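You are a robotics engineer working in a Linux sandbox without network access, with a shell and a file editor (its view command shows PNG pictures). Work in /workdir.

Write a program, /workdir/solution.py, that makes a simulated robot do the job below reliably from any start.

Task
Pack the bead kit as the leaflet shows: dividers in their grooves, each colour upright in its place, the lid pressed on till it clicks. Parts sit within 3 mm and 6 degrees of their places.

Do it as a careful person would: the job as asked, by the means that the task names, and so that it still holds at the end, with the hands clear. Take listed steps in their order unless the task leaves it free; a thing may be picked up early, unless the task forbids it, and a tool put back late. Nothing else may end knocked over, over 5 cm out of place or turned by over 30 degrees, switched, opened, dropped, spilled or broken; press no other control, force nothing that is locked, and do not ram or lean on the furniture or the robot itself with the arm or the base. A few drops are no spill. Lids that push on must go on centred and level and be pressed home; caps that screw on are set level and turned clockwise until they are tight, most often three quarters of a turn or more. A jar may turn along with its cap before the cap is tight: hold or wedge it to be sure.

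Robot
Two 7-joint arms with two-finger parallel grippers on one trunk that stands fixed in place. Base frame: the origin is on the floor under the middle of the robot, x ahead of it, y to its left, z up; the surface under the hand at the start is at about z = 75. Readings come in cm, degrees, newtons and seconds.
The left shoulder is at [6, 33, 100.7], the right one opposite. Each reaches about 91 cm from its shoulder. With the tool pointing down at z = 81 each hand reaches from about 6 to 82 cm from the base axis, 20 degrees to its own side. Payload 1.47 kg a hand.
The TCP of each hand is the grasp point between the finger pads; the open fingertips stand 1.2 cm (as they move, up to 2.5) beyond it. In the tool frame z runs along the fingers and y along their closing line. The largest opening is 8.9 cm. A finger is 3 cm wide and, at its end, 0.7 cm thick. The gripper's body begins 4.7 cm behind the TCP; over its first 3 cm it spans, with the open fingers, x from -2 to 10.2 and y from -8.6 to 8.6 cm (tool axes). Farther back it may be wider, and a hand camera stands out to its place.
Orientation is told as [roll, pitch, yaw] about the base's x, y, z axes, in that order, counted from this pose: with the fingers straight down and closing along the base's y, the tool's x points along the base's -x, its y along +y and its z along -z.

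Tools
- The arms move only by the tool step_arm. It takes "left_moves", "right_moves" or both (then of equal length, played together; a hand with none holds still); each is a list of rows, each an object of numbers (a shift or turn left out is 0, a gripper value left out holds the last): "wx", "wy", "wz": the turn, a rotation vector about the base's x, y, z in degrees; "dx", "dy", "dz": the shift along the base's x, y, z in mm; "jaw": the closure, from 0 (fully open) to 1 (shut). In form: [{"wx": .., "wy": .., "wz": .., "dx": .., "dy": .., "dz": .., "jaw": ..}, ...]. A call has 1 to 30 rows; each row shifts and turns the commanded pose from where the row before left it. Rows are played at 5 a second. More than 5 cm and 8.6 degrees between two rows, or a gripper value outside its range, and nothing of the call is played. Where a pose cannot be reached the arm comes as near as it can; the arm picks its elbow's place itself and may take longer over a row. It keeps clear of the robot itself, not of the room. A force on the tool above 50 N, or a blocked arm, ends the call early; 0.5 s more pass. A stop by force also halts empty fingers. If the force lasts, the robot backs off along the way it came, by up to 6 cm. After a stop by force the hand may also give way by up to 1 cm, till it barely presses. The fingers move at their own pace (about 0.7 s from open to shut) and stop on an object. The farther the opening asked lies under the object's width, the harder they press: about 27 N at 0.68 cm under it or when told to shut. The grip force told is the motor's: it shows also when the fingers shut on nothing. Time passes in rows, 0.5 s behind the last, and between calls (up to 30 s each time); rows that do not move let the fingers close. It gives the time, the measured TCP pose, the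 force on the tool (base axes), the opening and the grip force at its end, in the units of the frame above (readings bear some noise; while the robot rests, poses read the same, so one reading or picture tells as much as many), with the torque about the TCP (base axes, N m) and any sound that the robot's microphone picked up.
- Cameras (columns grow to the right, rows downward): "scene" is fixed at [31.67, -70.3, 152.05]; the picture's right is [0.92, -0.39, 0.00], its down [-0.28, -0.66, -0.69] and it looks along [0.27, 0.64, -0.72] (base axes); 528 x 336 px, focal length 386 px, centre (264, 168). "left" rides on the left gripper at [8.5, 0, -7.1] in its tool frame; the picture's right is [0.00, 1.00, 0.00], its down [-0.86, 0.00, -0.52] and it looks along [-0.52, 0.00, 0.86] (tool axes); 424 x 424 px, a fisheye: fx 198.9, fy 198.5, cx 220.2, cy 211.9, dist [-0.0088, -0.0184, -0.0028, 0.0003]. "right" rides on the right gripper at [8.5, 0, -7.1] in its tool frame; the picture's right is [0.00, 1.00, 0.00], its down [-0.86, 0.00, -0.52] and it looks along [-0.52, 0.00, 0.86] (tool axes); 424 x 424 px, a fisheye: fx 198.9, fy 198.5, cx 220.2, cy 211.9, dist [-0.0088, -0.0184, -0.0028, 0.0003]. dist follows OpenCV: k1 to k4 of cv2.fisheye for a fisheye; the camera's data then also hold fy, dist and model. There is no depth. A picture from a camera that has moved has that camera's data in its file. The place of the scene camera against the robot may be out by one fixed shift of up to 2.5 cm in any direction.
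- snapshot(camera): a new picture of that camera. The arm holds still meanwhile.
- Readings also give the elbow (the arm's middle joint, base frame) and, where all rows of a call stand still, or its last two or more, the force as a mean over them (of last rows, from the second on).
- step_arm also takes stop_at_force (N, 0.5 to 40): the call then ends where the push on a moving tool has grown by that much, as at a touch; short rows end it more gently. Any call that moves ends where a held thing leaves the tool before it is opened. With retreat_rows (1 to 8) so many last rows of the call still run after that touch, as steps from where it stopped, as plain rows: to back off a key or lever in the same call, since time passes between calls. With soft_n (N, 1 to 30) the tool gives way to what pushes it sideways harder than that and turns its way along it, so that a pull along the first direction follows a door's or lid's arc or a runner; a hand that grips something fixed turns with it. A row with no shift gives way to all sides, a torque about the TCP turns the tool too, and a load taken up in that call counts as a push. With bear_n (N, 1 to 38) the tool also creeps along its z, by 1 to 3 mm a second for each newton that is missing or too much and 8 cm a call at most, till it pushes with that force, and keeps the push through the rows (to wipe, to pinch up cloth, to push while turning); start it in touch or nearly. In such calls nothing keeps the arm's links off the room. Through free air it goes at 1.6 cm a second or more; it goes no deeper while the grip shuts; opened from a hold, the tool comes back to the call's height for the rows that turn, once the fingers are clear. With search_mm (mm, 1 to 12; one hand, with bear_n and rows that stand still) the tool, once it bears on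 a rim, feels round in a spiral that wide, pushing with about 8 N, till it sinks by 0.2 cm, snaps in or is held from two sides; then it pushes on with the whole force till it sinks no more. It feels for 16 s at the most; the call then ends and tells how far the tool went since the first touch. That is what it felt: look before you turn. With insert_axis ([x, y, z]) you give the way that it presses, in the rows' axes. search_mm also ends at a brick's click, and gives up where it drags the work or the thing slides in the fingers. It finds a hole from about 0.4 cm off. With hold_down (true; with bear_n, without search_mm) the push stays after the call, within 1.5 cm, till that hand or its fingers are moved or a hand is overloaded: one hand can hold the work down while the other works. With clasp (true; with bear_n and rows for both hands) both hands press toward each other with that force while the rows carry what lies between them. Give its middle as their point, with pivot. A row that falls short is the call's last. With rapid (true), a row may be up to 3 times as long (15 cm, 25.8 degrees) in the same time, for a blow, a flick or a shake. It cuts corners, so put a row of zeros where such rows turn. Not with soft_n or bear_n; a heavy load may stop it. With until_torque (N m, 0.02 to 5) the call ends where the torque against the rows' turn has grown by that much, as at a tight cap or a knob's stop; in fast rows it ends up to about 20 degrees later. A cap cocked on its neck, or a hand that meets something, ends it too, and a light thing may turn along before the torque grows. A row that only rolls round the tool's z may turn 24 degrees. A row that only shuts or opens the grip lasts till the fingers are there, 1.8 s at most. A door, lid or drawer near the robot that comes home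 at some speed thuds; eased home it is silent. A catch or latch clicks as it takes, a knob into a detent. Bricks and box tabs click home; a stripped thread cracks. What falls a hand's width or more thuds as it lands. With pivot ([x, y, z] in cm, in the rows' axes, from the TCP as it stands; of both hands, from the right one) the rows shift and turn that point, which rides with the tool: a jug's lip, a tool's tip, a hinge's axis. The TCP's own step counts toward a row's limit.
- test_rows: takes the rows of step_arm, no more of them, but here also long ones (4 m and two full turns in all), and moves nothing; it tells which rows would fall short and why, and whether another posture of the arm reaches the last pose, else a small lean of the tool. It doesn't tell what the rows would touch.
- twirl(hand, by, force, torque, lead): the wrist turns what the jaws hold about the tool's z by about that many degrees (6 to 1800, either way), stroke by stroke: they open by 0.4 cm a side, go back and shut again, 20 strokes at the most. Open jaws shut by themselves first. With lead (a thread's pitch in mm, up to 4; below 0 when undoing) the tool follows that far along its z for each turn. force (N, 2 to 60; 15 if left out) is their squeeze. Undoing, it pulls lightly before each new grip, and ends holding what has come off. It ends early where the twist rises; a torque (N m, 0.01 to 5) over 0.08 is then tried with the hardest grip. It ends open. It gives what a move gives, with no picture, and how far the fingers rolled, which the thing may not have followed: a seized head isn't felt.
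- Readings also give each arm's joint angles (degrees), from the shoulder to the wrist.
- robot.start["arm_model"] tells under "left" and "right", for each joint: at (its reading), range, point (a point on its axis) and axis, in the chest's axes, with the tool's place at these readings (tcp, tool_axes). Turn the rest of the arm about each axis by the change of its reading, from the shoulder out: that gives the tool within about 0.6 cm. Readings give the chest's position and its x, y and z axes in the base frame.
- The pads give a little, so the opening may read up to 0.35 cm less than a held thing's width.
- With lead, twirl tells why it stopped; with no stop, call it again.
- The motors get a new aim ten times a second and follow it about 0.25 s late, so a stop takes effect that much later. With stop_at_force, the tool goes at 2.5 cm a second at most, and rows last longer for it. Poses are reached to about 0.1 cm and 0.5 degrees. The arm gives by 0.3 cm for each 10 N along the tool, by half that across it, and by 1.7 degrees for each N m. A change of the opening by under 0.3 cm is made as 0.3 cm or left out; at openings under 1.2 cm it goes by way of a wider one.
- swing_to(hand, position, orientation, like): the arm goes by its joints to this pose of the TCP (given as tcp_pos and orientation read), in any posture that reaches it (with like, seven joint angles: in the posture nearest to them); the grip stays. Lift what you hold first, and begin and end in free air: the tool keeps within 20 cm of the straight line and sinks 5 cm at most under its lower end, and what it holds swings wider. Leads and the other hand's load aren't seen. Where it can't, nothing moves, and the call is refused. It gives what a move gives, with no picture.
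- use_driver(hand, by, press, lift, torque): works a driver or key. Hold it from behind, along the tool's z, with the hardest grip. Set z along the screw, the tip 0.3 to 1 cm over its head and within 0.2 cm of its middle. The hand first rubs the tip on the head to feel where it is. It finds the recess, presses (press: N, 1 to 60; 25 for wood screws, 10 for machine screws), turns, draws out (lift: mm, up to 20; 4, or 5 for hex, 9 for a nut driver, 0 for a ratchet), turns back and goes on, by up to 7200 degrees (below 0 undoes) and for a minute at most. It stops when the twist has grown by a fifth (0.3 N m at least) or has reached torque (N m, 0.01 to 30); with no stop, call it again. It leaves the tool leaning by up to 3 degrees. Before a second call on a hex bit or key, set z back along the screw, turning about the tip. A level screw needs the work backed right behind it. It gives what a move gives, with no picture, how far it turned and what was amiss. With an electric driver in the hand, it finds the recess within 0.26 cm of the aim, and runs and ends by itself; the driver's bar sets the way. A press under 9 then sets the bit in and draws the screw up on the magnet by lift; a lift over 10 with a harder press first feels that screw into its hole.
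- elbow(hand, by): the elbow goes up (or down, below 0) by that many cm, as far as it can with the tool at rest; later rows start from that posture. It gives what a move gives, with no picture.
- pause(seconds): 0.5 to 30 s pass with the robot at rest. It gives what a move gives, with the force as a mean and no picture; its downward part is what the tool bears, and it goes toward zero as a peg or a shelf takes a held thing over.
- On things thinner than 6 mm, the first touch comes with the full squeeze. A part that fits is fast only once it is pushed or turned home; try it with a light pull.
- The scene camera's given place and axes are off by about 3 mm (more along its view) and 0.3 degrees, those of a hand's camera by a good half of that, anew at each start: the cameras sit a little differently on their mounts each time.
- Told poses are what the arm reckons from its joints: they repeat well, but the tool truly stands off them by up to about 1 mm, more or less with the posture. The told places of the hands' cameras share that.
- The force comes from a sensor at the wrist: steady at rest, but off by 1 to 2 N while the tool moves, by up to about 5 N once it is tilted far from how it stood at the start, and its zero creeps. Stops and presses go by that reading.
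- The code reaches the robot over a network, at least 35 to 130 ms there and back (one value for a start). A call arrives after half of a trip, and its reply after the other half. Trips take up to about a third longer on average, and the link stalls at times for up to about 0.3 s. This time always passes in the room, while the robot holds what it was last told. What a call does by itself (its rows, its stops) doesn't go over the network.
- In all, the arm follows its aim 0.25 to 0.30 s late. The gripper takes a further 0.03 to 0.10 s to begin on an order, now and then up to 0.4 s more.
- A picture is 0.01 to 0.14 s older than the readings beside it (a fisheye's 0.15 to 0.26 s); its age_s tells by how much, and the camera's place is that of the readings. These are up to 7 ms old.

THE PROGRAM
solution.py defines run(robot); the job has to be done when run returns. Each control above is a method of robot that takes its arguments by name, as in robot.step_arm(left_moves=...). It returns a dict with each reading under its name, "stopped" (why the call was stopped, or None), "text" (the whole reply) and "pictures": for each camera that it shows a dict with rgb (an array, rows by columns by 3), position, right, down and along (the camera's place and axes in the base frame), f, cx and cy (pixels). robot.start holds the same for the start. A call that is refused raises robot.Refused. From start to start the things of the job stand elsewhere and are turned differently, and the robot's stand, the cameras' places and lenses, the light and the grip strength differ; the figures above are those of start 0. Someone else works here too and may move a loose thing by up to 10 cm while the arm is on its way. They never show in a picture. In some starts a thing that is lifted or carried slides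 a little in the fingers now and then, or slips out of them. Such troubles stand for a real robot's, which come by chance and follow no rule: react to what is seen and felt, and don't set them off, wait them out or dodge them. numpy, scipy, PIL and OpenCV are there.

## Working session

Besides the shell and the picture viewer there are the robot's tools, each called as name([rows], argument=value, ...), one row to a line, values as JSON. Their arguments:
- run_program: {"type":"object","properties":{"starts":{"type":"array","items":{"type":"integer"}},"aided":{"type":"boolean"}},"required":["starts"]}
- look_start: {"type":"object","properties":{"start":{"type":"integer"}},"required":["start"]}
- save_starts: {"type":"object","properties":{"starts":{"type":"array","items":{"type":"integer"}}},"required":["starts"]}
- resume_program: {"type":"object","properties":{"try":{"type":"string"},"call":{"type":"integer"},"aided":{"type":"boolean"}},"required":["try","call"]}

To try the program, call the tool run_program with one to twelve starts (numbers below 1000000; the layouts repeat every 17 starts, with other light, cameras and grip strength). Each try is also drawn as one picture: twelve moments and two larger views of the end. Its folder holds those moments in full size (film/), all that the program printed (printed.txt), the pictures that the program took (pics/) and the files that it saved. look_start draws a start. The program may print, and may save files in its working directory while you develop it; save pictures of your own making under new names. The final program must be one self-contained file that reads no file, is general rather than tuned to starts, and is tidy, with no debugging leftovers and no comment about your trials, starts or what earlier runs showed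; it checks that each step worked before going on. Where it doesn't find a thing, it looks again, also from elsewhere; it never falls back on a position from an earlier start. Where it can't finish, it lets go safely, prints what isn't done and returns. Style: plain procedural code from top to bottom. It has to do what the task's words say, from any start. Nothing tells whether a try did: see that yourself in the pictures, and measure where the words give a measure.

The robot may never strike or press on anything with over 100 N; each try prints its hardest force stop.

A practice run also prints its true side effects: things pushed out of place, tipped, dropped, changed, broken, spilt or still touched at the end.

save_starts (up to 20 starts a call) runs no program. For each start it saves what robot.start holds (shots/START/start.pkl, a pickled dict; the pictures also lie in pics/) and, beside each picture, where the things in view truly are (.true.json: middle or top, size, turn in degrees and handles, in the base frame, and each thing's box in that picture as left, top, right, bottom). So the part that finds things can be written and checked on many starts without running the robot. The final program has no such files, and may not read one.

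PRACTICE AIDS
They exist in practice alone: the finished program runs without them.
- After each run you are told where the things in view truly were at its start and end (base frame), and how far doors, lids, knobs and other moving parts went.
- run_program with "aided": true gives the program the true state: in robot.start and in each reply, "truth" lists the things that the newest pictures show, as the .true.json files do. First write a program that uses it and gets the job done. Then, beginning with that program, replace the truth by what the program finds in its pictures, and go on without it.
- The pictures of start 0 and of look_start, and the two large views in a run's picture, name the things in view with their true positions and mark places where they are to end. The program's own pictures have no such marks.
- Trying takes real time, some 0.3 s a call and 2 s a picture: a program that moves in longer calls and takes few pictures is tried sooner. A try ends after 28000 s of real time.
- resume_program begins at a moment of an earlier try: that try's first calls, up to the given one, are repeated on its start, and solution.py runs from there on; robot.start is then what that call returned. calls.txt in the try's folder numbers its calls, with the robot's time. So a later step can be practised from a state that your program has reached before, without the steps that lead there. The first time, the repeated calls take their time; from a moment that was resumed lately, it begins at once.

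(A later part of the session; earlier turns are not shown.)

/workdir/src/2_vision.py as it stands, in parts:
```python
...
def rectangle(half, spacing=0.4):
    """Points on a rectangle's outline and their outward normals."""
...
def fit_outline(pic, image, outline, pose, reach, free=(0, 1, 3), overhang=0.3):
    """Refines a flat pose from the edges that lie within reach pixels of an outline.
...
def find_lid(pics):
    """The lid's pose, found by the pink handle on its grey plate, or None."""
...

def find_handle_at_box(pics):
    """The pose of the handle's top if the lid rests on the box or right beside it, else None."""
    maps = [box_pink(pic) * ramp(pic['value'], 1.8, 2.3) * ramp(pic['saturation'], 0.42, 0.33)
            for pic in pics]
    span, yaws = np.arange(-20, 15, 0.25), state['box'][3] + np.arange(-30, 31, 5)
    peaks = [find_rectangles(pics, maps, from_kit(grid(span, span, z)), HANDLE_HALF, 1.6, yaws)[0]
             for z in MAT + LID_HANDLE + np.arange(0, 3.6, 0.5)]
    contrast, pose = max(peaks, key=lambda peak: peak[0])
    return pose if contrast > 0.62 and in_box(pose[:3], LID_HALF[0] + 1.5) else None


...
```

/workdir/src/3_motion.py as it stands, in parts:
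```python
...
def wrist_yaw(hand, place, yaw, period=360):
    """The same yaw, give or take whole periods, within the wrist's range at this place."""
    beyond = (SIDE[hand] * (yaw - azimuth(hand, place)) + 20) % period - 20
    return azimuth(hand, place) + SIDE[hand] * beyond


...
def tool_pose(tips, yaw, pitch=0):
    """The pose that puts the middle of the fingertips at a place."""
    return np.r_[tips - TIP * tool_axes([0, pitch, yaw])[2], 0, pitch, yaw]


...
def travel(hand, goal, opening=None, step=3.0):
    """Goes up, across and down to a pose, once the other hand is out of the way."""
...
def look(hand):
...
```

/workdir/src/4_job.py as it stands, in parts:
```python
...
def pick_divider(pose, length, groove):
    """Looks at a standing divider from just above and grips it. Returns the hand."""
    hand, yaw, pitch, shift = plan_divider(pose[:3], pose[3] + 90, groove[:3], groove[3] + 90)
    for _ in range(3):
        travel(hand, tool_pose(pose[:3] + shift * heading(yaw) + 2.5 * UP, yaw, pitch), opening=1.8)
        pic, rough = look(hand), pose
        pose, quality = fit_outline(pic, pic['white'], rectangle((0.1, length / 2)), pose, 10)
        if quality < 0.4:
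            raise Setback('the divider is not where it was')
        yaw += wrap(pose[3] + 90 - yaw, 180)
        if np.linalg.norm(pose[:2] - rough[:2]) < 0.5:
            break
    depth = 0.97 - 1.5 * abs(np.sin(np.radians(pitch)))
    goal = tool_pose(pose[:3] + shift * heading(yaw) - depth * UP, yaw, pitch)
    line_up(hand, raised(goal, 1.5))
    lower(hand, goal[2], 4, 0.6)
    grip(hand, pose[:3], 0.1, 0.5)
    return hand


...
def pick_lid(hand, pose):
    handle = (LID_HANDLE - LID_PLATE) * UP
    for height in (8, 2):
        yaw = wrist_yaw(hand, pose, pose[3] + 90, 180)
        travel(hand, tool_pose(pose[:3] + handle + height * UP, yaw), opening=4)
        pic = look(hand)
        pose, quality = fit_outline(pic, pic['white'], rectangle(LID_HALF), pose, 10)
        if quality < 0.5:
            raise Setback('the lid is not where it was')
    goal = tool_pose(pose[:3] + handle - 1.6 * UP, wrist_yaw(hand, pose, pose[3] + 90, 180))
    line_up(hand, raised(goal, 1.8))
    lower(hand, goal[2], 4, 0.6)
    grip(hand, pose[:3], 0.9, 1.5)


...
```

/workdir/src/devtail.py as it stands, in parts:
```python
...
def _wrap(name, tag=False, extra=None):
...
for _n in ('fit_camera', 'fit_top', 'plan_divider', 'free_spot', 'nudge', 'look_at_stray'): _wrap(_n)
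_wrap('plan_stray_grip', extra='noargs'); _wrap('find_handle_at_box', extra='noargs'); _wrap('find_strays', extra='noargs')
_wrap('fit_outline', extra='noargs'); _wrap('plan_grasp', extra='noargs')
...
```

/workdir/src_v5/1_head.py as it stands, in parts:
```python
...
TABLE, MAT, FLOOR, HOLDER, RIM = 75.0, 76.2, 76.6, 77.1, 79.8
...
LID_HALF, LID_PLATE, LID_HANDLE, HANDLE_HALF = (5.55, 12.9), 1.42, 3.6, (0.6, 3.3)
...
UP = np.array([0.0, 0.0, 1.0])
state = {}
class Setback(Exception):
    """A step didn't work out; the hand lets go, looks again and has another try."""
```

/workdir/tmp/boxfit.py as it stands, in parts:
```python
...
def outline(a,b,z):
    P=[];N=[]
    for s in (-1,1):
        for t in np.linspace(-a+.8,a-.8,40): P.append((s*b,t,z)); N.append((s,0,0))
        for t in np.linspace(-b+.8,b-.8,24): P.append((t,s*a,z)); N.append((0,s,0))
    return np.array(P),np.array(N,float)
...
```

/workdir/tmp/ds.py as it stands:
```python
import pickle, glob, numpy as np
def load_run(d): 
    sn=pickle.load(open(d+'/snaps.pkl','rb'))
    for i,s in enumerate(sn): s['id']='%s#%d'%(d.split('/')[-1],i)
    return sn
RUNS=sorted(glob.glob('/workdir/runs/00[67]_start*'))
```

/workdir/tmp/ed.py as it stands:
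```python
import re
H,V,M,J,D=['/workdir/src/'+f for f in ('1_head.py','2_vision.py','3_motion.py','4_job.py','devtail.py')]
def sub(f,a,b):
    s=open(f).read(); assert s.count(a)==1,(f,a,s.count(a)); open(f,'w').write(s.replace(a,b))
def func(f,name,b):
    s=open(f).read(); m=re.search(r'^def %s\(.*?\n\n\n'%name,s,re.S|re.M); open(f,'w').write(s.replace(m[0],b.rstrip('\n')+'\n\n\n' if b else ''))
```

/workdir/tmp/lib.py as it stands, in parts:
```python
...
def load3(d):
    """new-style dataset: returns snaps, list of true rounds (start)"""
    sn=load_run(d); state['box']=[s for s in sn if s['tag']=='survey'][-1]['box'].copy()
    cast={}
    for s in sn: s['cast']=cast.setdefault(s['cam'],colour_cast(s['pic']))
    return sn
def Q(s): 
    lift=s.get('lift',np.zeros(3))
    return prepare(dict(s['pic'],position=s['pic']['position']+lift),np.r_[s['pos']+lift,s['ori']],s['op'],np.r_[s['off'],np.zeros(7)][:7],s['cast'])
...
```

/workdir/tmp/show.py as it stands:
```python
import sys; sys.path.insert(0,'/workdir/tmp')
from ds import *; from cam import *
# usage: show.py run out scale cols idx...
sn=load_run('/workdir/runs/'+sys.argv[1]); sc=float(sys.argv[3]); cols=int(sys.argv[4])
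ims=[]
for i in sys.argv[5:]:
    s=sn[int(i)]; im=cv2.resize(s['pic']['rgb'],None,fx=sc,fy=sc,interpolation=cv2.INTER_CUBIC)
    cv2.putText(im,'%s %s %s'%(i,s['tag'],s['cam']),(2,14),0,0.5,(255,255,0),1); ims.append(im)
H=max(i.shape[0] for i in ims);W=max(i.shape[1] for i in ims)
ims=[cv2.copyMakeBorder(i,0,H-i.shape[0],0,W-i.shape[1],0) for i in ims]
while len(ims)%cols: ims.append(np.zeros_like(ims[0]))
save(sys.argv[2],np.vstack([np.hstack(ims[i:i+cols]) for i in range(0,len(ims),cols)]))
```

run_program(starts=[85,86,87,88,89,90,91,92,93,94,95,96], aided=true)

```text
start 85: the program ran to its end; ended at 863 s after 611 calls; force stops 0; side effects: none; picture: runs/046_start85/film.png
truly, at the start (base frame, cm): long divider middle [73.5, -10.0, 77.2], turned -90.0 degrees; short divider middle [67.0, 8.5, 77.2], turned 0.0 degrees; short divider middle [67.0, 12.5, 77.2], turned 0.0 degrees; short divider middle [67.0, 16.5, 77.2], turned 0.0 degrees; short divider middle [67.0, 20.5, 77.2], turned 0.0 degrees; pony bead pack middle [50.7, -33.2, 77.7], turned 13.0 degrees; pony bead pack middle [56.4, 25.3, 77.7], turned 141.0 degrees; pony bead pack middle [73.8, -25.7, 77.7], turned 146.0 degrees; pony bead pack middle [64.9, 27.6, 76.5], turned 128.0 degrees; elastic cord reel middle [52.5, -40.6, 77.7], turned 134.0 degrees; elastic cord reel middle [56.1, 13.7, 77.7], turned -167.0 degrees; pony bead pack middle [45.9, 20.1, 77.7], turned -163.0 degrees; pony bead pack middle [48.9, -26.4, 77.7], turned -17.0 degrees; pony bead pack middle [59.4, -32.9, 77.7], turned -128.0 degrees; pony bead pack middle [71.2, -33.1, 77.7], turned -84.0 degrees; bead kit lid middle [50.8, -10.0, 78.0], turned -90.0 degrees
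truly, at the end (base frame, cm): long divider middle [64.1, -10.0, 77.6], turned -90.0 degrees; short divider middle [64.1, -2.7, 77.6], turned 0.0 degrees; short divider middle [64.1, -7.5, 77.6], turned 0.0 degrees; short divider middle [64.1, -12.5, 77.6], turned 0.0 degrees; short divider middle [64.1, -17.3, 77.6], turned 0.0 degrees; pony bead pack middle [66.5, -0.2, 78.1], turned 56.0 degrees; pony bead pack middle [66.5, -5.1, 78.1], turned 106.0 degrees; pony bead pack middle [66.7, -10.0, 78.1], turned 175.0 degrees; pony bead pack middle [66.6, -14.9, 78.1], turned 94.0 degrees; elastic cord reel middle [66.5, -19.8, 78.1], turned 171.0 degrees; elastic cord reel middle [61.5, -0.1, 78.1], turned -176.0 degrees; pony bead pack middle [61.7, -5.2, 78.1], turned 177.0 degrees; pony bead pack middle [61.7, -10.0, 78.1], turned 13.0 degrees; pony bead pack middle [61.7, -15.0, 78.1], turned -101.0 degrees; pony bead pack middle [61.7, -19.8, 78.1], turned -56.0 degrees; bead kit lid middle [64.1, -10.0, 80.4], turned -90.0 degrees
short divider 3: it slipped out of the fingers.
The kit is packed and its lid has clicked.
elbow 44.0 time 863 pics 108 lift 0.02 0.02

start 86: the program ran to its end; ended at 812 s after 578 calls; force stops 0; side effects: none; picture: runs/046_start86/film.png
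truly, at the start (base frame, cm): long divider middle [63.5, -10.0, 77.2], turned -90.0 degrees; short divider middle [57.0, 8.5, 77.2], turned 0.0 degrees; short divider middle [57.0, 12.5, 77.2], turned 0.0 degrees; short divider middle [57.0, 16.5, 77.2], turned 0.0 degrees; short divider middle [57.0, 20.5, 77.2], turned 0.0 degrees; pony bead pack middle [40.1, -35.3, 77.7], turned -19.0 degrees; pony bead pack middle [34.7, 8.1, 77.7], turned -96.0 degrees; pony bead pack middle [48.8, -30.1, 77.7], turned 10.0 degrees; pony bead pack middle [55.1, 29.3, 76.6], turned -179.0 degrees; elastic cord reel middle [45.0, -41.3, 77.7], turned -145.0 degrees; elastic cord reel middle [48.6, 16.4, 77.7], turned -162.0 degrees; pony bead pack middle [42.8, 21.9, 77.7], turned 164.0 degrees; pony bead pack middle [40.2, -28.0, 77.7], turned 63.0 degrees; pony bead pack middle [63.4, -44.4, 77.7], turned 20.0 degrees; pony bead pack middle [66.3, -32.6, 77.7], turned -58.0 degrees; bead kit lid middle [40.8, -10.0, 78.0], turned -90.0 degrees
truly, at the end (base frame, cm): long divider middle [54.0, -9.9, 77.6], turned -90.0 degrees; short divider middle [54.0, -2.5, 77.6], turned 0.0 degrees; short divider middle [54.0, -7.5, 77.6], turned 0.0 degrees; short divider middle [54.0, -12.4, 77.6], turned 0.0 degrees; short divider middle [54.1, -17.2, 77.6], turned 0.0 degrees; pony bead pack middle [56.5, -0.1, 78.1], turned 20.0 degrees; pony bead pack middle [56.6, -5.0, 78.1], turned -86.0 degrees; pony bead pack middle [56.5, -9.9, 78.1], turned 40.0 degrees; pony bead pack middle [56.7, -14.9, 78.1], turned 13.0 degrees; elastic cord reel middle [56.5, -19.7, 78.1], turned -96.0 degrees; elastic cord reel middle [51.5, -0.1, 78.1], turned -169.0 degrees; pony bead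 pack middle [51.4, -5.0, 78.1], turned 144.0 degrees; pony bead pack middle [51.6, -10.0, 78.1], turned 93.0 degrees; pony bead pack middle [51.5, -14.8, 78.1], turned 70.0 degrees; pony bead pack middle [51.5, -19.7, 78.1], turned -29.0 degrees; bead kit lid middle [54.0, -9.9, 80.4], turned -90.0 degrees
The kit is packed and its lid has clicked.
elbow 43.9 time 812 pics 97 lift 0.03 0.01

start 87: the program ran to its end; ended at 805 s after 562 calls; force stops 0; side effects: none; picture: runs/046_start87/film.png
truly, at the start (base frame, cm): long divider middle [63.5, 5.0, 77.2], turned -90.0 degrees; short divider middle [57.0, 23.5, 77.2], turned 0.0 degrees; short divider middle [57.0, 27.5, 77.2], turned 0.0 degrees; short divider middle [57.0, 31.5, 77.2], turned 0.0 degrees; short divider middle [57.0, 35.5, 77.2], turned 0.0 degrees; pony bead pack middle [60.4, -29.1, 77.7], turned 115.0 degrees; pony bead pack middle [35.8, 32.1, 77.7], turned 103.0 degrees; pony bead pack middle [57.2, -14.2, 77.7], turned 144.0 degrees; pony bead pack middle [36.5, 22.5, 77.7], turned -74.0 degrees; elastic cord reel middle [41.6, -26.8, 77.7], turned -21.0 degrees; elastic cord reel middle [55.8, 40.0, 77.7], turned -115.0 degrees; pony bead pack middle [64.6, 40.8, 77.7], turned 89.0 degrees; pony bead pack middle [40.2, -13.4, 77.7], turned 108.0 degrees; pony bead pack middle [52.1, -24.4, 77.7], turned 10.0 degrees; pony bead pack middle [65.1, -20.2, 77.7], turned -131.0 degrees; bead kit lid middle [40.8, 5.0, 78.0], turned -90.0 degrees
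truly, at the end (base frame, cm): long divider middle [54.1, 4.9, 77.6], turned -90.0 degrees; short divider middle [54.1, 12.3, 77.6], turned 0.0 degrees; short divider middle [54.1, 7.3, 77.6], turned 0.0 degrees; short divider middle [54.1, 2.5, 77.6], turned 0.0 degrees; short divider middle [54.1, -2.4, 77.6], turned 0.0 degrees; pony bead pack middle [56.6, 14.8, 78.1], turned 146.0 degrees; pony bead pack middle [56.6, 9.8, 78.1], turned 74.0 degrees; pony bead pack middle [56.6, 4.9, 78.1], turned 151.0 degrees; pony bead pack middle [56.7, -0.1, 78.1], turned -94.0 degrees; elastic cord reel middle [56.6, -4.9, 78.1], turned 11.0 degrees; elastic cord reel middle [51.5, 14.8, 78.1], turned -155.0 degrees; pony bead pack middle [51.6, 9.9, 78.1], turned 49.0 degrees; pony bead pack middle [51.6, 5.0, 78.1], turned 107.0 degrees; pony bead pack middle [51.6, 0.0, 78.1], turned 31.0 degrees; pony bead pack middle [51.6, -4.9, 78.1], turned -111.0 degrees; bead kit lid middle [54.0, 4.9, 80.4], turned -90.0 degrees
The kit is packed and its lid has clicked.
elbow 33.0 time 805 pics 95 lift 0.05 0.02

start 88: the program ran to its end; ended at 876 s after 602 calls; force stops 0; side effects: none; picture: runs/046_start88/film.png
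truly, at the start (base frame, cm): long divider middle [68.5, -5.0, 77.2], turned -90.0 degrees; short divider middle [62.0, 13.5, 77.2], turned 0.0 degrees; short divider middle [62.0, 17.5, 77.2], turned 0.0 degrees; short divider middle [62.0, 21.5, 77.2], turned 0.0 degrees; short divider middle [62.0, 25.5, 77.2], turned 0.0 degrees; pony bead pack middle [66.8, -36.2, 77.7], turned 179.0 degrees; pony bead pack middle [47.3, 27.0, 77.7], turned 19.0 degrees; pony bead pack middle [68.6, -24.0, 77.7], turned 93.0 degrees; pony bead pack middle [45.2, 14.5, 77.7], turned -58.0 degrees; elastic cord reel middle [50.1, -36.6, 77.7], turned 146.0 degrees; elastic cord reel middle [66.4, 33.4, 76.5], turned -115.0 degrees; pony bead pack middle [54.4, 34.7, 76.6], turned 173.0 degrees; pony bead pack middle [62.5, -24.7, 77.7], turned 97.0 degrees; pony bead pack middle [43.0, -30.6, 77.7], turned 36.0 degrees; pony bead pack middle [75.0, -32.4, 76.5], turned -104.0 degrees; bead kit lid middle [45.8, -5.0, 78.0], turned -90.0 degrees
truly, at the end (base frame, cm): long divider middle [59.1, -5.0, 77.6], turned -90.0 degrees; short divider middle [59.1, 2.4, 77.6], turned 0.0 degrees; short divider middle [59.1, -2.5, 77.6], turned 0.0 degrees; short divider middle [59.1, -7.4, 77.6], turned 0.0 degrees; short divider middle [59.1, -12.3, 77.6], turned 0.0 degrees; pony bead pack middle [61.5, 4.9, 78.1], turned -146.0 degrees; pony bead pack middle [61.6, -0.1, 78.1], turned -12.0 degrees; pony bead pack middle [61.5, -5.0, 78.1], turned 124.0 degrees; pony bead pack middle [61.6, -9.8, 78.1], turned -78.0 degrees; elastic cord reel middle [61.4, -14.8, 78.1], turned -172.0 degrees; elastic cord reel middle [56.6, 4.8, 78.1], turned -155.0 degrees; pony bead pack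 middle [56.7, -0.1, 78.1], turned -26.0 degrees; pony bead pack middle [56.7, -5.0, 78.1], turned 127.0 degrees; pony bead pack middle [56.6, -9.9, 78.1], turned 65.0 degrees; pony bead pack middle [56.6, -14.9, 78.1], turned -77.0 degrees; bead kit lid middle [59.1, -5.0, 80.4], turned -90.0 degrees
The kit is packed and its lid has clicked.
elbow 41.3 time 876 pics 99 lift 0.06 0.06

start 89: the program ran to its end; ended at 900 s after 626 calls; force stops 0; side effects: none; picture: runs/046_start89/film.png
truly, at the start (base frame, cm): long divider middle [58.5, -10.0, 77.2], turned -90.0 degrees; short divider middle [52.0, 8.5, 77.2], turned 0.0 degrees; short divider middle [52.0, 12.5, 77.2], turned 0.0 degrees; short divider middle [52.0, 16.5, 77.2], turned 0.0 degrees; short divider middle [52.0, 20.5, 77.2], turned 0.0 degrees; pony bead pack middle [32.6, -35.7, 77.7], turned -39.0 degrees; pony bead pack middle [47.0, 28.2, 76.5], turned -28.0 degrees; pony bead pack middle [56.3, -27.0, 77.7], turned -80.0 degrees; pony bead pack middle [43.1, 8.8, 77.7], turned 150.0 degrees; elastic cord reel middle [37.5, -41.8, 77.7], turned 15.0 degrees; elastic cord reel middle [64.8, 22.8, 76.6], turned 92.0 degrees; pony bead pack middle [36.0, 13.5, 77.7], turned 28.0 degrees; pony bead pack middle [48.0, -29.2, 77.7], turned -32.0 degrees; pony bead pack middle [40.1, -50.1, 76.6], turned -4.0 degrees; pony bead pack middle [64.1, -39.2, 76.5], turned 45.0 degrees; bead kit lid middle [35.8, -10.0, 78.0], turned -90.0 degrees
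truly, at the end (base frame, cm): long divider middle [49.1, -9.9, 77.6], turned -90.0 degrees; short divider middle [49.1, -2.6, 77.6], turned 0.0 degrees; short divider middle [49.1, -7.5, 77.6], turned 0.0 degrees; short divider middle [49.1, -12.4, 77.6], turned 0.0 degrees; short divider middle [49.1, -17.3, 77.6], turned 0.0 degrees; pony bead pack middle [51.6, -0.1, 78.1], turned 1.0 degrees; pony bead pack middle [51.5, -5.1, 78.1], turned -57.0 degrees; pony bead pack middle [51.6, -9.9, 78.1], turned -50.0 degrees; pony bead pack middle [51.7, -14.8, 78.1], turned 150.0 degrees; elastic cord reel middle [51.7, -19.7, 78.1], turned 64.0 degrees; elastic cord reel middle [46.7, -0.1, 78.1], turned -56.0 degrees; pony bead pack middle [46.8, -5.1, 78.1], turned 28.0 degrees; pony bead pack middle [46.6, -9.9, 78.1], turned -1.0 degrees; pony bead pack middle [46.7, -14.8, 78.1], turned 129.0 degrees; pony bead pack middle [46.7, -19.7, 78.1], turned 84.0 degrees; bead kit lid middle [49.1, -9.9, 80.4], turned -90.0 degrees
The kit is packed and its lid has clicked.
elbow 44.3 time 900 pics 101 lift -0.00 0.06

start 90: the program ran to its end; ended at 797 s after 558 calls; force stops 0; side effects: none; picture: runs/046_start90/film.png
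truly, at the start (base frame, cm): long divider middle [68.5, 10.0, 77.2], turned -90.0 degrees; short divider middle [62.0, 28.5, 77.2], turned 0.0 degrees; short divider middle [62.0, 32.5, 77.2], turned 0.0 degrees; short divider middle [62.0, 36.5, 77.2], turned 0.0 degrees; short divider middle [62.0, 40.5, 77.2], turned 0.0 degrees; pony bead pack middle [39.8, -9.3, 77.7], turned 61.0 degrees; pony bead pack middle [40.8, 26.4, 77.7], turned -139.0 degrees; pony bead pack middle [59.3, -6.4, 77.7], turned 155.0 degrees; pony bead pack middle [70.6, 43.2, 77.7], turned 104.0 degrees; elastic cord reel middle [73.2, -20.9, 77.0], turned 116.0 degrees; elastic cord reel middle [43.1, 32.8, 77.7], turned -32.0 degrees; pony bead pack middle [51.0, 48.0, 76.5], turned 117.0 degrees; pony bead pack middle [46.5, -7.2, 77.7], turned 134.0 degrees; pony bead pack middle [46.7, -22.4, 77.7], turned 165.0 degrees; pony bead pack middle [69.1, -14.4, 77.7], turned 38.0 degrees; bead kit lid middle [45.8, 10.0, 78.0], turned -90.0 degrees
truly, at the end (base frame, cm): long divider middle [59.1, 10.0, 77.6], turned -90.0 degrees; short divider middle [59.1, 17.3, 77.6], turned 0.0 degrees; short divider middle [59.1, 12.4, 77.6], turned 0.0 degrees; short divider middle [59.1, 7.6, 77.6], turned 0.0 degrees; short divider middle [59.1, 2.7, 77.6], turned 0.0 degrees; pony bead pack middle [61.5, 19.8, 78.1], turned 79.0 degrees; pony bead pack middle [61.6, 14.9, 78.1], turned -160.0 degrees; pony bead pack middle [61.6, 10.2, 78.1], turned 155.0 degrees; pony bead pack middle [61.7, 5.2, 78.1], turned 64.0 degrees; elastic cord reel middle [61.5, 0.2, 78.1], turned 34.0 degrees; elastic cord reel middle [56.4, 19.9, 78.1], turned -61.0 degrees; pony bead pack middle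 [56.5, 14.9, 78.1], turned 68.0 degrees; pony bead pack middle [56.7, 10.0, 78.1], turned 134.0 degrees; pony bead pack middle [56.6, 5.1, 78.1], turned -174.0 degrees; pony bead pack middle [56.5, 0.3, 78.1], turned 57.0 degrees; bead kit lid middle [59.1, 10.0, 80.4], turned -90.0 degrees
The kit is packed and its lid has clicked.
elbow 32.0 time 797 pics 95 lift 0.03 0.02

start 91: the program ran to its end; ended at 863 s after 595 calls; force stops 0; side effects: none; picture: runs/046_start91/film.png
truly, at the start (base frame, cm): long divider middle [58.5, 10.0, 77.2], turned -90.0 degrees; short divider middle [52.0, 28.5, 77.2], turned 0.0 degrees; short divider middle [52.0, 32.5, 77.2], turned 0.0 degrees; short divider middle [52.0, 36.5, 77.2], turned 0.0 degrees; short divider middle [52.0, 40.5, 77.2], turned 0.0 degrees; pony bead pack middle [44.0, -27.9, 76.5], turned -51.0 degrees; pony bead pack middle [61.1, 43.7, 77.7], turned -71.0 degrees; pony bead pack middle [50.9, -8.7, 77.7], turned -112.0 degrees; pony bead pack middle [29.7, 35.1, 77.7], turned -69.0 degrees; elastic cord reel middle [54.1, -24.7, 77.7], turned 103.0 degrees; elastic cord reel middle [42.6, 43.6, 77.7], turned 122.0 degrees; pony bead pack middle [33.3, 43.3, 77.7], turned 125.0 degrees; pony bead pack middle [41.6, -6.7, 77.7], turned -54.0 degrees; pony bead pack middle [41.8, -18.3, 77.7], turned -45.0 degrees; pony bead pack middle [60.8, -13.9, 77.7], turned -153.0 degrees; bead kit lid middle [35.8, 10.0, 78.0], turned -90.0 degrees
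truly, at the end (base frame, cm): long divider middle [49.1, 10.1, 77.6], turned -90.0 degrees; short divider middle [49.1, 17.4, 77.6], turned 0.0 degrees; short divider middle [49.1, 12.5, 77.6], turned 0.0 degrees; short divider middle [49.1, 7.6, 77.6], turned 0.0 degrees; short divider middle [49.1, 2.7, 77.6], turned 0.0 degrees; pony bead pack middle [51.5, 19.8, 78.1], turned 10.0 degrees; pony bead pack middle [51.5, 15.0, 78.1], turned -120.0 degrees; pony bead pack middle [51.6, 10.2, 78.1], turned -102.0 degrees; pony bead pack middle [51.6, 5.2, 78.1], turned -110.0 degrees; elastic cord reel middle [51.5, 0.2, 78.1], turned 123.0 degrees; elastic cord reel middle [46.5, 19.8, 78.1], turned 73.0 degrees; pony bead pack middle [46.6, 15.1, 78.1], turned 64.0 degrees; pony bead pack middle [46.7, 10.2, 78.1], turned -54.0 degrees; pony bead pack middle [46.7, 5.2, 78.1], turned -34.0 degrees; pony bead pack middle [46.6, 0.3, 78.1], turned -133.0 degrees; bead kit lid middle [49.1, 10.1, 80.4], turned -90.0 degrees
lid: the lid is not where it was.
The kit is packed and its lid has clicked.
elbow 33.3 time 863 pics 102 lift -0.01 -0.00

start 92: the program ran to its end; ended at 937 s after 660 calls; force stops 0; side effects: none; picture: runs/046_start92/film.png
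truly, at the start (base frame, cm): long divider middle [63.5, 0.0, 77.2], turned -90.0 degrees; short divider middle [57.0, 18.5, 77.2], turned 0.0 degrees; short divider middle [57.0, 22.5, 77.2], turned 0.0 degrees; short divider middle [57.0, 26.5, 77.2], turned 0.0 degrees; short divider middle [57.0, 30.5, 77.2], turned 0.0 degrees; pony bead pack middle [47.3, -32.6, 77.7], turned 147.0 degrees; pony bead pack middle [39.4, 16.4, 77.7], turned 16.0 degrees; pony bead pack middle [59.4, -19.9, 77.7], turned 149.0 degrees; pony bead pack middle [36.4, 21.7, 77.7], turned -161.0 degrees; elastic cord reel middle [41.0, -27.3, 77.7], turned 66.0 degrees; elastic cord reel middle [37.5, 33.1, 77.7], turned -111.0 degrees; pony bead pack middle [70.1, 30.3, 76.6], turned -95.0 degrees; pony bead pack middle [50.7, -16.4, 77.7], turned -52.0 degrees; pony bead pack middle [61.8, -33.5, 77.7], turned -154.0 degrees; pony bead pack middle [66.3, -15.5, 77.7], turned -105.0 degrees; bead kit lid middle [40.8, 0.0, 78.0], turned -90.0 degrees
truly, at the end (base frame, cm): long divider middle [54.0, -0.1, 77.6], turned -90.0 degrees; short divider middle [54.0, 7.3, 77.6], turned 0.0 degrees; short divider middle [54.0, 2.4, 77.6], turned 0.0 degrees; short divider middle [54.0, -2.5, 77.6], turned 0.0 degrees; short divider middle [54.0, -7.4, 77.6], turned 0.0 degrees; pony bead pack middle [56.6, 9.7, 78.1], turned -170.0 degrees; pony bead pack middle [56.5, 4.9, 78.1], turned 11.0 degrees; pony bead pack middle [56.5, 0.0, 78.1], turned 168.0 degrees; pony bead pack middle [56.7, -5.0, 78.1], turned -170.0 degrees; elastic cord reel middle [56.4, -9.9, 78.1], turned 96.0 degrees; elastic cord reel middle [51.5, 9.9, 78.1], turned -146.0 degrees; pony bead pack middle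 [51.6, 4.9, 78.1], turned 140.0 degrees; pony bead pack middle [51.5, -0.2, 78.1], turned 18.0 degrees; pony bead pack middle [51.7, -4.9, 78.1], turned -121.0 degrees; pony bead pack middle [51.6, -9.8, 78.1], turned -85.0 degrees; bead kit lid middle [54.0, -0.1, 80.4], turned -90.0 degrees
short divider 4: it slipped out of the fingers.
cell 9 (blue): it slipped out of the fingers.
The kit is packed and its lid has clicked.
elbow 36.8 time 937 pics 122 lift 0.01 0.06

start 93: the program ran to its end; ended at 947 s after 669 calls; force stops 0; side effects: none; picture: runs/046_start93/film.png
truly, at the start (base frame, cm): long divider middle [68.5, 5.0, 77.2], turned -90.0 degrees; short divider middle [62.0, 23.5, 77.2], turned 0.0 degrees; short divider middle [62.0, 27.5, 77.2], turned 0.0 degrees; short divider middle [62.0, 31.5, 77.2], turned 0.0 degrees; short divider middle [62.0, 35.5, 77.2], turned 0.0 degrees; pony bead pack middle [67.4, -30.0, 77.7], turned -136.0 degrees; pony bead pack middle [58.0, 44.9, 76.6], turned 2.0 degrees; pony bead pack middle [63.8, -15.4, 77.7], turned 170.0 degrees; pony bead pack middle [49.6, 44.7, 76.6], turned 177.0 degrees; elastic cord reel middle [48.0, -19.2, 77.7], turned -93.0 degrees; elastic cord reel middle [45.9, 29.4, 77.7], turned -56.0 degrees; pony bead pack middle [35.9, 20.8, 76.6], turned 95.0 degrees; pony bead pack middle [56.5, -14.1, 77.7], turned 171.0 degrees; pony bead pack middle [59.0, -22.3, 77.7], turned -74.0 degrees; pony bead pack middle [67.3, -22.0, 77.7], turned 96.0 degrees; bead kit lid middle [45.8, 5.0, 78.0], turned -90.0 degrees
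truly, at the end (base frame, cm): long divider middle [59.1, 5.0, 77.6], turned -90.0 degrees; short divider middle [59.1, 12.3, 77.6], turned 0.0 degrees; short divider middle [59.1, 7.4, 77.6], turned 0.0 degrees; short divider middle [59.1, 2.5, 77.6], turned 0.0 degrees; short divider middle [59.1, -2.4, 77.6], turned 0.0 degrees; pony bead pack middle [61.5, 14.8, 78.1], turned -95.0 degrees; pony bead pack middle [61.6, 10.0, 78.1], turned 102.0 degrees; pony bead pack middle [61.5, 5.1, 78.1], turned -170.0 degrees; pony bead pack middle [61.6, 0.0, 78.1], turned 41.0 degrees; elastic cord reel middle [61.5, -4.8, 78.1], turned -74.0 degrees; elastic cord reel middle [56.5, 14.8, 78.1], turned -85.0 degrees; pony bead pack middle [56.6, 9.9, 78.1], turned -166.0 degrees; pony bead pack middle [56.5, 5.0, 78.1], turned -179.0 degrees; pony bead pack middle [56.7, 0.1, 78.1], turned -54.0 degrees; pony bead pack middle [56.6, -4.9, 78.1], turned 117.0 degrees; bead kit lid middle [59.1, 5.0, 80.4], turned -90.0 degrees
The kit is packed and its lid has clicked.
elbow 36.1 time 947 pics 105 lift 0.03 0.02

start 94: the program ran to its end; ended at 861 s after 565 calls; force stops 0; side effects: none; picture: runs/046_start94/film.png
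truly, at the start (base frame, cm): long divider middle [58.5, 0.0, 77.2], turned -90.0 degrees; short divider middle [52.0, 18.5, 77.2], turned 0.0 degrees; short divider middle [52.0, 22.5, 77.2], turned 0.0 degrees; short divider middle [52.0, 26.5, 77.2], turned 0.0 degrees; short divider middle [52.0, 30.5, 77.2], turned 0.0 degrees; pony bead pack middle [55.5, -35.1, 77.7], turned 95.0 degrees; pony bead pack middle [36.2, 28.0, 77.7], turned -74.0 degrees; pony bead pack middle [46.9, -18.8, 77.7], turned 173.0 degrees; pony bead pack middle [32.7, 34.0, 77.7], turned 62.0 degrees; elastic cord reel middle [40.5, -27.1, 77.7], turned -149.0 degrees; elastic cord reel middle [30.4, 20.6, 77.7], turned -18.0 degrees; pony bead pack middle [57.6, 34.8, 77.7], turned 51.0 degrees; pony bead pack middle [42.0, -18.5, 77.7], turned -90.0 degrees; pony bead pack middle [36.4, -21.2, 77.7], turned -19.0 degrees; pony bead pack middle [63.8, -29.1, 76.5], turned 115.0 degrees; bead kit lid middle [35.8, 0.0, 78.0], turned -90.0 degrees
truly, at the end (base frame, cm): long divider middle [49.0, 0.1, 77.6], turned -90.0 degrees; short divider middle [49.0, 7.4, 77.6], turned 0.0 degrees; short divider middle [49.0, 2.5, 77.6], turned 0.0 degrees; short divider middle [49.0, -2.4, 77.6], turned 0.0 degrees; short divider middle [49.0, -7.3, 77.6], turned 0.0 degrees; pony bead pack middle [51.5, 10.0, 78.1], turned 135.0 degrees; pony bead pack middle [51.6, 5.0, 78.1], turned -103.0 degrees; pony bead pack middle [51.6, 0.0, 78.1], turned -167.0 degrees; pony bead pack middle [51.6, -4.8, 78.1], turned 21.0 degrees; elastic cord reel middle [51.4, -9.7, 78.1], turned -122.0 degrees; elastic cord reel middle [46.6, 10.0, 78.1], turned -33.0 degrees; pony bead pack middle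 [46.4, 5.0, 78.1], turned 11.0 degrees; pony bead pack middle [46.6, 0.2, 78.1], turned -71.0 degrees; pony bead pack middle [46.6, -4.8, 78.1], turned -9.0 degrees; pony bead pack middle [46.6, -9.8, 78.1], turned 147.0 degrees; bead kit lid middle [49.0, 0.1, 80.4], turned -90.0 degrees
cell 8 (purple): it is not where it was.
The kit is packed and its lid has clicked.
elbow 35.4 time 861 pics 105 lift 0.04 -0.00

start 95: the program ran to its end; ended at 822 s after 562 calls; force stops 0; side effects: none; picture: runs/046_start95/film.png
truly, at the start (base frame, cm): long divider middle [63.5, -10.0, 77.2], turned -90.0 degrees; short divider middle [57.0, 8.5, 77.2], turned 0.0 degrees; short divider middle [57.0, 12.5, 77.2], turned 0.0 degrees; short divider middle [57.0, 16.5, 77.2], turned 0.0 degrees; short divider middle [57.0, 20.5, 77.2], turned 0.0 degrees; pony bead pack middle [64.0, -44.3, 77.7], turned 124.0 degrees; pony bead pack middle [45.2, 22.5, 77.7], turned 112.0 degrees; pony bead pack middle [56.9, -28.6, 77.7], turned 7.0 degrees; pony bead pack middle [60.5, 25.1, 77.7], turned -6.0 degrees; elastic cord reel middle [37.5, -31.4, 77.7], turned -129.0 degrees; elastic cord reel middle [36.0, 17.0, 77.7], turned -1.0 degrees; pony bead pack middle [54.0, 28.4, 76.5], turned -71.0 degrees; pony bead pack middle [52.0, -29.1, 77.7], turned -81.0 degrees; pony bead pack middle [44.3, -42.7, 77.7], turned 53.0 degrees; pony bead pack middle [65.4, -25.5, 77.7], turned 13.0 degrees; bead kit lid middle [40.8, -10.0, 78.0], turned -90.0 degrees
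truly, at the end (base frame, cm): long divider middle [54.1, -9.9, 77.6], turned -90.0 degrees; short divider middle [54.0, -2.5, 77.6], turned 0.0 degrees; short divider middle [54.1, -7.4, 77.6], turned 0.0 degrees; short divider middle [54.1, -12.3, 77.6], turned 0.0 degrees; short divider middle [54.1, -17.2, 77.6], turned 0.0 degrees; pony bead pack middle [56.7, -0.1, 78.1], turned 171.0 degrees; pony bead pack middle [56.6, -4.9, 78.1], turned 92.0 degrees; pony bead pack middle [56.5, -9.9, 78.1], turned 27.0 degrees; pony bead pack middle [56.7, -14.8, 78.1], turned -35.0 degrees; elastic cord reel middle [56.5, -19.7, 78.1], turned -101.0 degrees; elastic cord reel middle [51.6, 0.0, 78.1], turned 33.0 degrees; pony bead pack middle [51.7, -4.9, 78.1], turned -102.0 degrees; pony bead pack middle [51.7, -9.8, 78.1], turned -54.0 degrees; pony bead pack middle [51.8, -14.8, 78.1], turned 103.0 degrees; pony bead pack middle [51.7, -19.7, 78.1], turned 42.0 degrees; bead kit lid middle [54.1, -9.9, 80.4], turned -90.0 degrees
The kit is packed and its lid has clicked.
elbow 44.3 time 822 pics 96 lift 0.06 -0.01

start 96: the program ran to its end; ended at 906 s after 635 calls; force stops 0; side effects: none; picture: runs/046_start96/film.png
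truly, at the start (base frame, cm): long divider middle [73.5, 10.0, 77.2], turned -90.0 degrees; short divider middle [67.0, 28.5, 77.2], turned 0.0 degrees; short divider middle [67.0, 32.5, 77.2], turned 0.0 degrees; short divider middle [67.0, 36.5, 77.2], turned 0.0 degrees; short divider middle [67.0, 40.5, 77.2], turned 0.0 degrees; pony bead pack middle [75.7, -21.5, 77.7], turned 10.0 degrees; pony bead pack middle [62.2, 45.9, 77.7], turned -127.0 degrees; pony bead pack middle [50.3, -8.7, 77.7], turned 17.0 degrees; pony bead pack middle [45.7, 28.2, 77.7], turned -128.0 degrees; elastic cord reel middle [59.1, -23.5, 77.7], turned 123.0 degrees; elastic cord reel middle [57.0, 40.1, 77.7], turned 163.0 degrees; pony bead pack middle [75.8, 43.1, 77.7], turned 68.0 degrees; pony bead pack middle [62.2, -8.4, 77.7], turned 28.0 degrees; pony bead pack middle [48.4, -19.0, 77.7], turned 174.0 degrees; pony bead pack middle [75.2, -11.2, 77.7], turned 90.0 degrees; bead kit lid middle [47.4, 9.9, 78.0], turned -88.0 degrees
truly, at the end (base frame, cm): long divider middle [64.1, 9.9, 77.6], turned -90.0 degrees; short divider middle [64.1, 17.3, 77.6], turned 0.0 degrees; short divider middle [64.1, 12.4, 77.6], turned 0.0 degrees; short divider middle [64.1, 7.5, 77.6], turned 0.0 degrees; short divider middle [64.1, 2.6, 77.6], turned 0.0 degrees; pony bead pack middle [66.6, 19.8, 78.1], turned 34.0 degrees; pony bead pack middle [66.7, 14.8, 78.1], turned -177.0 degrees; pony bead pack middle [66.6, 10.0, 78.1], turned 27.0 degrees; pony bead pack middle [66.6, 5.0, 78.1], turned -158.0 degrees; elastic cord reel middle [66.6, 0.1, 78.1], turned 145.0 degrees; elastic cord reel middle [61.6, 19.8, 78.1], turned 124.0 degrees; pony bead pack middle [61.6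, 14.9, 78.1], turned 30.0 degrees; pony bead pack middle [61.6, 10.0, 78.1], turned 42.0 degrees; pony bead pack middle [61.5, 5.0, 78.1], turned -166.0 degrees; pony bead pack middle [61.7, 0.1, 78.1], turned 103.0 degrees; bead kit lid middle [64.1, 9.9, 80.4], turned -90.0 degrees
lid: the lid is not where it was.
The kit is packed and its lid has clicked.
elbow 31.6 time 906 pics 108 lift 0.03 -0.01
```

```bash
cd /workdir; ls runs/046_start96; awk '/>> put_lid/{n++} n>=1' runs/046_start96/log.txt | grep -v '^   [0-9]\|snap' | cut -c1-150 | head -16; grep -h 'TRUTH bead kit lid' runs/046_start96/log.txt runs/046_start91/log.txt runs/044_start79/log.txt; python tmp/t37.py 046
```

```text
calls.txt
film
film.png
log.txt
pics
printed.txt
snaps.pkl
solution.py
>> put_lid ()
  = find_lid  -> [47.43  9.64 77.62  0.  ] 
>> pick_lid (left, [47.43  9.64 77.62  0.  ])
  = fit_outline  -> ([46.4   9.75 77.62  0.17], 0.54) 
  = fit_outline  -> ([46.54  9.78 77.62  0.16], 0.49) 
!! SETBACK in pick_lid the lid is not where it was
!! SETBACK in put_lid the lid is not where it was
>> let_go (left)
>> put_lid ()
>> survey (left)
  = find_handle_at_box  -> None 
  = find_lid  -> [47.43  9.89 77.62  0.  ] 
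>> pick_lid (left, [47.43  9.89 77.62  0.  ])
  = fit_outline  -> ([46.41  9.77 77.62  0.24], 0.51) 
  = fit_outline  -> ([46.55  9.82 77.62  0.14], 0.50) 
>> feel_in (left, [63.88  9.87 83.28  0.    0.   90.26], 1.60, 0.60)
     TRUTH bead kit lid [47.4, 9.9, 78.0] -88.0 0
     TRUTH bead kit lid [35.8, 10.0, 78.0] -90.0 0
     TRUTH bead kit lid [34.9, 16.2, 78.0] -89.0 0
     TRUTH bead kit lid [47.4, 9.9, 78.0] -88.0 0
0 12 miss [ 0.05 -0.05] [0.09 0.03] tcp-cell [ 0.01 -0.12] [0.07 0.02]
1 12 miss [ 0.09 -0.01] [0.06 0.04] tcp-cell [0.   0.01] [0.07 0.06]
2 12 miss [0.07 0.01] [0.07 0.06] tcp-cell [0.02 0.02] [0.05 0.05]
3 12 miss [-0. -0.] [0.06 0.05] tcp-cell [ 0.03 -0.  ] [0.07 0.04]
4 12 miss [0.02 0.03] [0.07 0.03] tcp-cell [0.03 0.12] [0.08 0.05]
5 12 miss [ 0.1  -0.02] [0.09 0.04] tcp-cell [ 0.08 -0.13] [0.07 0.03]
6 12 miss [0.12 0.01] [0.06 0.05] tcp-cell [0.07 0.02] [0.08 0.05]
7 12 miss [ 0.08 -0.02] [0.08 0.04] tcp-cell [ 0.   -0.02] [0.13 0.05]
8 12 miss [ 0.09 -0.  ] [0.08 0.03] tcp-cell [ 0.06 -0.  ] [0.1  0.03]
9 12 miss [0.12 0.04] [0.07 0.04] tcp-cell [0.08 0.16] [0.09 0.05]
hand 0 68 [0.07 0.01 0.03 0.04] [0.08 0.05 0.1  0.1 ]
hand 1 52 [ 0.07 -0.01  0.05 -0.04] [0.08 0.05 0.08 0.08]
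final [0.01 0.02] [0.06 0.06] [0.14 0.14 0.14 0.15 0.16 0.16 0.17 0.17]
```

```bash
cd /workdir; awk '/>> put_lid/{n++} n>=1' runs/046_start96/log.txt | grep snap | head -3 | tr '\n' ' '; python tmp/show.py 046_start96 tmp/a.png 1.4 2 $(awk '/>> put_lid/{n++} n>=1' runs/046_start96/log.txt | grep snap | head -2 | awk '{print $2}')
```

```text
  snap 99 left   snap 100 left   snap 101 left 
```

View /workdir/tmp/a.png

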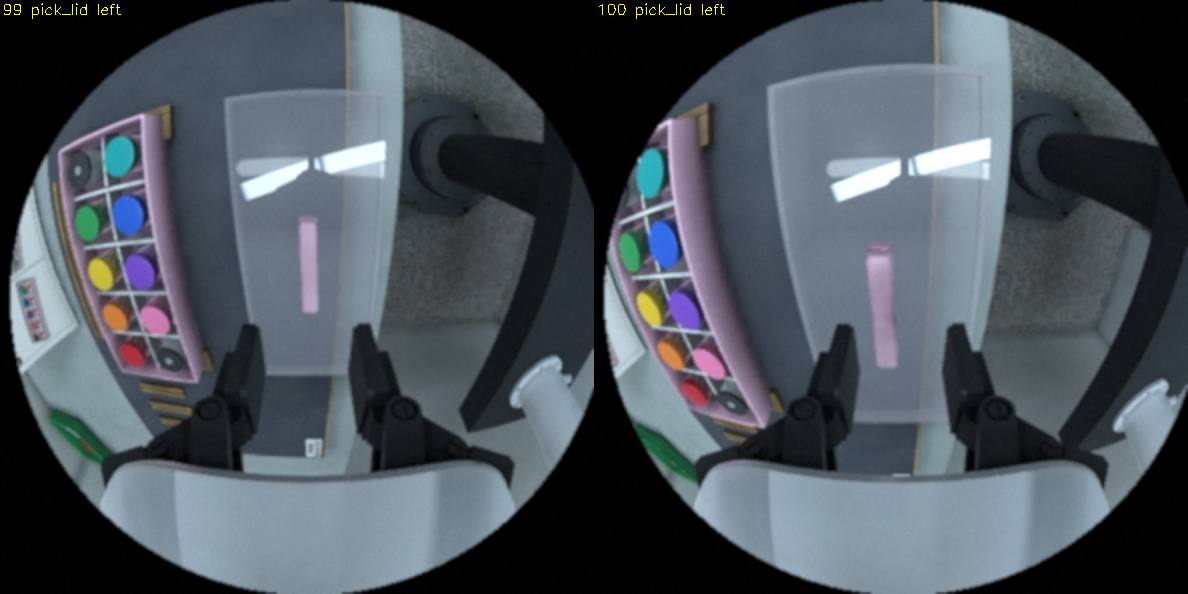

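```bash
cd /workdir/tmp; cat > t73.py <<'X'
from lib import *
from multiprocessing import Pool
np.set_printoptions(suppress=True, linewidth=200, precision=2)
def one(d):
    sn=load3(d); out=[]; lid=None; n=0
    for s in sn:
        for t in s['truth']:
            if 'lid' in t['name']: lid=t
        if s['tag'] in('pick_lid','put_lid') and 3.5<s['op']<4.5:
            state['box']=s['box'].copy(); pic=Q(s); T=np.r_[lid['centre'][:2],MAT+LID_PLATE,lid['yaw']+90]
            if lid['centre'][2]>78.1: continue
            r=find_lid([pic])
            pl,q=fit_outline(pic,pic['white'],rectangle(LID_HALF),T,4)
            if r is None: out.append((d[-2:],s['pos'][2],None)); continue
            h,qh=fit_outline(pic,pic['rosy'],rectangle(HANDLE_HALF,0.2),r+[0,0,LID_HANDLE-LID_PLATE,0],8)
            out.append((d[-2:],s['pos'][2],np.r_[(r-T)[[0,1,3]],(h-T)[[0,1,3]],qh,(h-pl)[[0,1,3]],q]))
    return out
R=sum(Pool(6).map(one,sorted(glob.glob('/workdir/runs/039_*')+glob.glob('/workdir/runs/04[456]_*'))),[])
print('none',[r[:2] for r in R if r[2] is None])
for hi in (1,0):
    A=np.array([r[2] for r in R if r[2] is not None and (r[1]>87)==hi]); print(len(A),'\n',A.mean(0),'\n',A.std(0),'\n',A.min(0),'\n',A.max(0))
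X
python t73.py
```

```text
none []
32 
 [ 0.02 -0.1  -0.38 -0.02 -0.01 -0.67  0.95 -0.04  0.04 -0.61  0.95] 
 [0.12 0.37 0.7  0.11 0.18 0.79 0.07 0.03 0.18 0.79 0.12] 
 [-0.27 -0.87 -2.   -0.26 -0.45 -2.61  0.79 -0.11 -0.23 -2.26  0.57] 
 [0.29 0.65 0.   0.18 0.25 0.39 1.   0.01 0.25 0.29 1.  ]
29 
 [ 0.02 -0.13  0.21  0.01 -0.01 -0.02  0.92 -0.02  0.04  0.01  0.92] 
 [0.1  0.38 1.03 0.11 0.16 0.4  0.08 0.02 0.18 0.33 0.12] 
 [-0.17 -0.68 -2.   -0.15 -0.28 -0.92  0.79 -0.06 -0.2  -0.98  0.61] 
 [0.29 0.57 3.   0.24 0.22 1.03 1.   0.03 0.26 0.92 1.  ]
```

```bash
cd /workdir; cat > tmp/p1.py <<'X'
import sys; sys.path.insert(0,'tmp')
from ed import *
sub(V,'''def find_handle_at_box(pics):''','''def fit_lid(pic):
    """The lid's pose in a close picture: first from its handle, then from its plate's outline."""
    pose, above = find_lid([pic]), np.array([0, 0, LID_HANDLE - LID_PLATE, 0])
    if pose is None:
        raise Setback('the lid is not where it was')
    handle, quality = fit_outline(pic, pic['rosy'], rectangle(HANDLE_HALF, 0.2), pose + above, 8)
    if quality < 0.5:
        raise Setback('the handle of the lid is not clear to see')
    pose, quality = fit_outline(pic, pic['white'], rectangle(LID_HALF), handle - above, 4)
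    return pose if quality > 0.4 and np.linalg.norm(pose[:2] - handle[:2]) < 0.4 else handle - above


def find_handle_at_box(pics):''')
sub(J,'''    for height in (8, 2):
        yaw = wrist_yaw(hand, pose, pose[3] + 90, 180)
        travel(hand, tool_pose(pose[:3] + handle + height * UP, yaw), opening=4)
        pic = look(hand)
        pose, quality = fit_outline(pic, pic['white'], rectangle(LID_HALF), pose, 10)
        if quality < 0.5:
            raise Setback('the lid is not where it was')
''','''    for _ in range(3):
        yaw = wrist_yaw(hand, pose, pose[3] + 90, 180)
        travel(hand, tool_pose(pose[:3] + handle + 2 * UP, yaw), opening=4)
        rough, pose = pose, fit_lid(look(hand))
        if np.linalg.norm(pose[:2] - rough[:2]) < 1:
            break
''')
sub(D,"_wrap('plan_stray_grip', extra='noargs');","_wrap('fit_lid', extra='noargs'); _wrap('plan_stray_grip', extra='noargs');")
X
python tmp/p1.py; cd tmp; cat > t74.py <<'X'
from lib import *
from multiprocessing import Pool
np.set_printoptions(suppress=True, linewidth=200, precision=2)
def one(d):
    sn=load3(d); out=[]; lid=None; n=0
    for s in sn:
        for t in s['truth']:
            if 'lid' in t['name']: lid=t
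        if s['tag'] in('pick_lid','put_lid') and 3.5<s['op']<4.5 and s['pos'][2]<87:
            state['box']=s['box'].copy(); pic=Q(s); T=np.r_[lid['centre'][:2],MAT+LID_PLATE,lid['yaw']+90]
            if lid['centre'][2]>78.1: continue
            out.append(np.r_[int(d[-2:]),(fit_lid(pic)-T)[[0,1,3]],T[0]-s['box'][0],np.linalg.norm(T[:2]-s['pos'][:2])])
    return out
R=np.array(sum(Pool(6).map(one,sorted(glob.glob('/workdir/runs/039_*')+glob.glob('/workdir/runs/04[456]_*'))),[]))
print(R.mean(0),R.std(0),abs(R).max(0)); print(R[abs(R[:,4]+13.2)>0.5])
X
python t74.py
```

```text
[ 81.17   0.03  -0.05  -0.03 -13.66   0.24] [13.78  0.1   0.09  0.18  1.13  0.27] [96.    0.25  0.24  0.58 16.48  1.08]
[[ 79.    -0.09  -0.14  -0.29 -16.44   1.08]
 [ 79.    -0.11  -0.14  -0.29 -16.44   0.13]
 [ 91.     0.06  -0.17  -0.58 -14.12   0.33]
 [ 96.    -0.08  -0.11   0.07 -16.48   1.  ]
 [ 96.    -0.08  -0.09   0.07 -16.48   0.93]]
```

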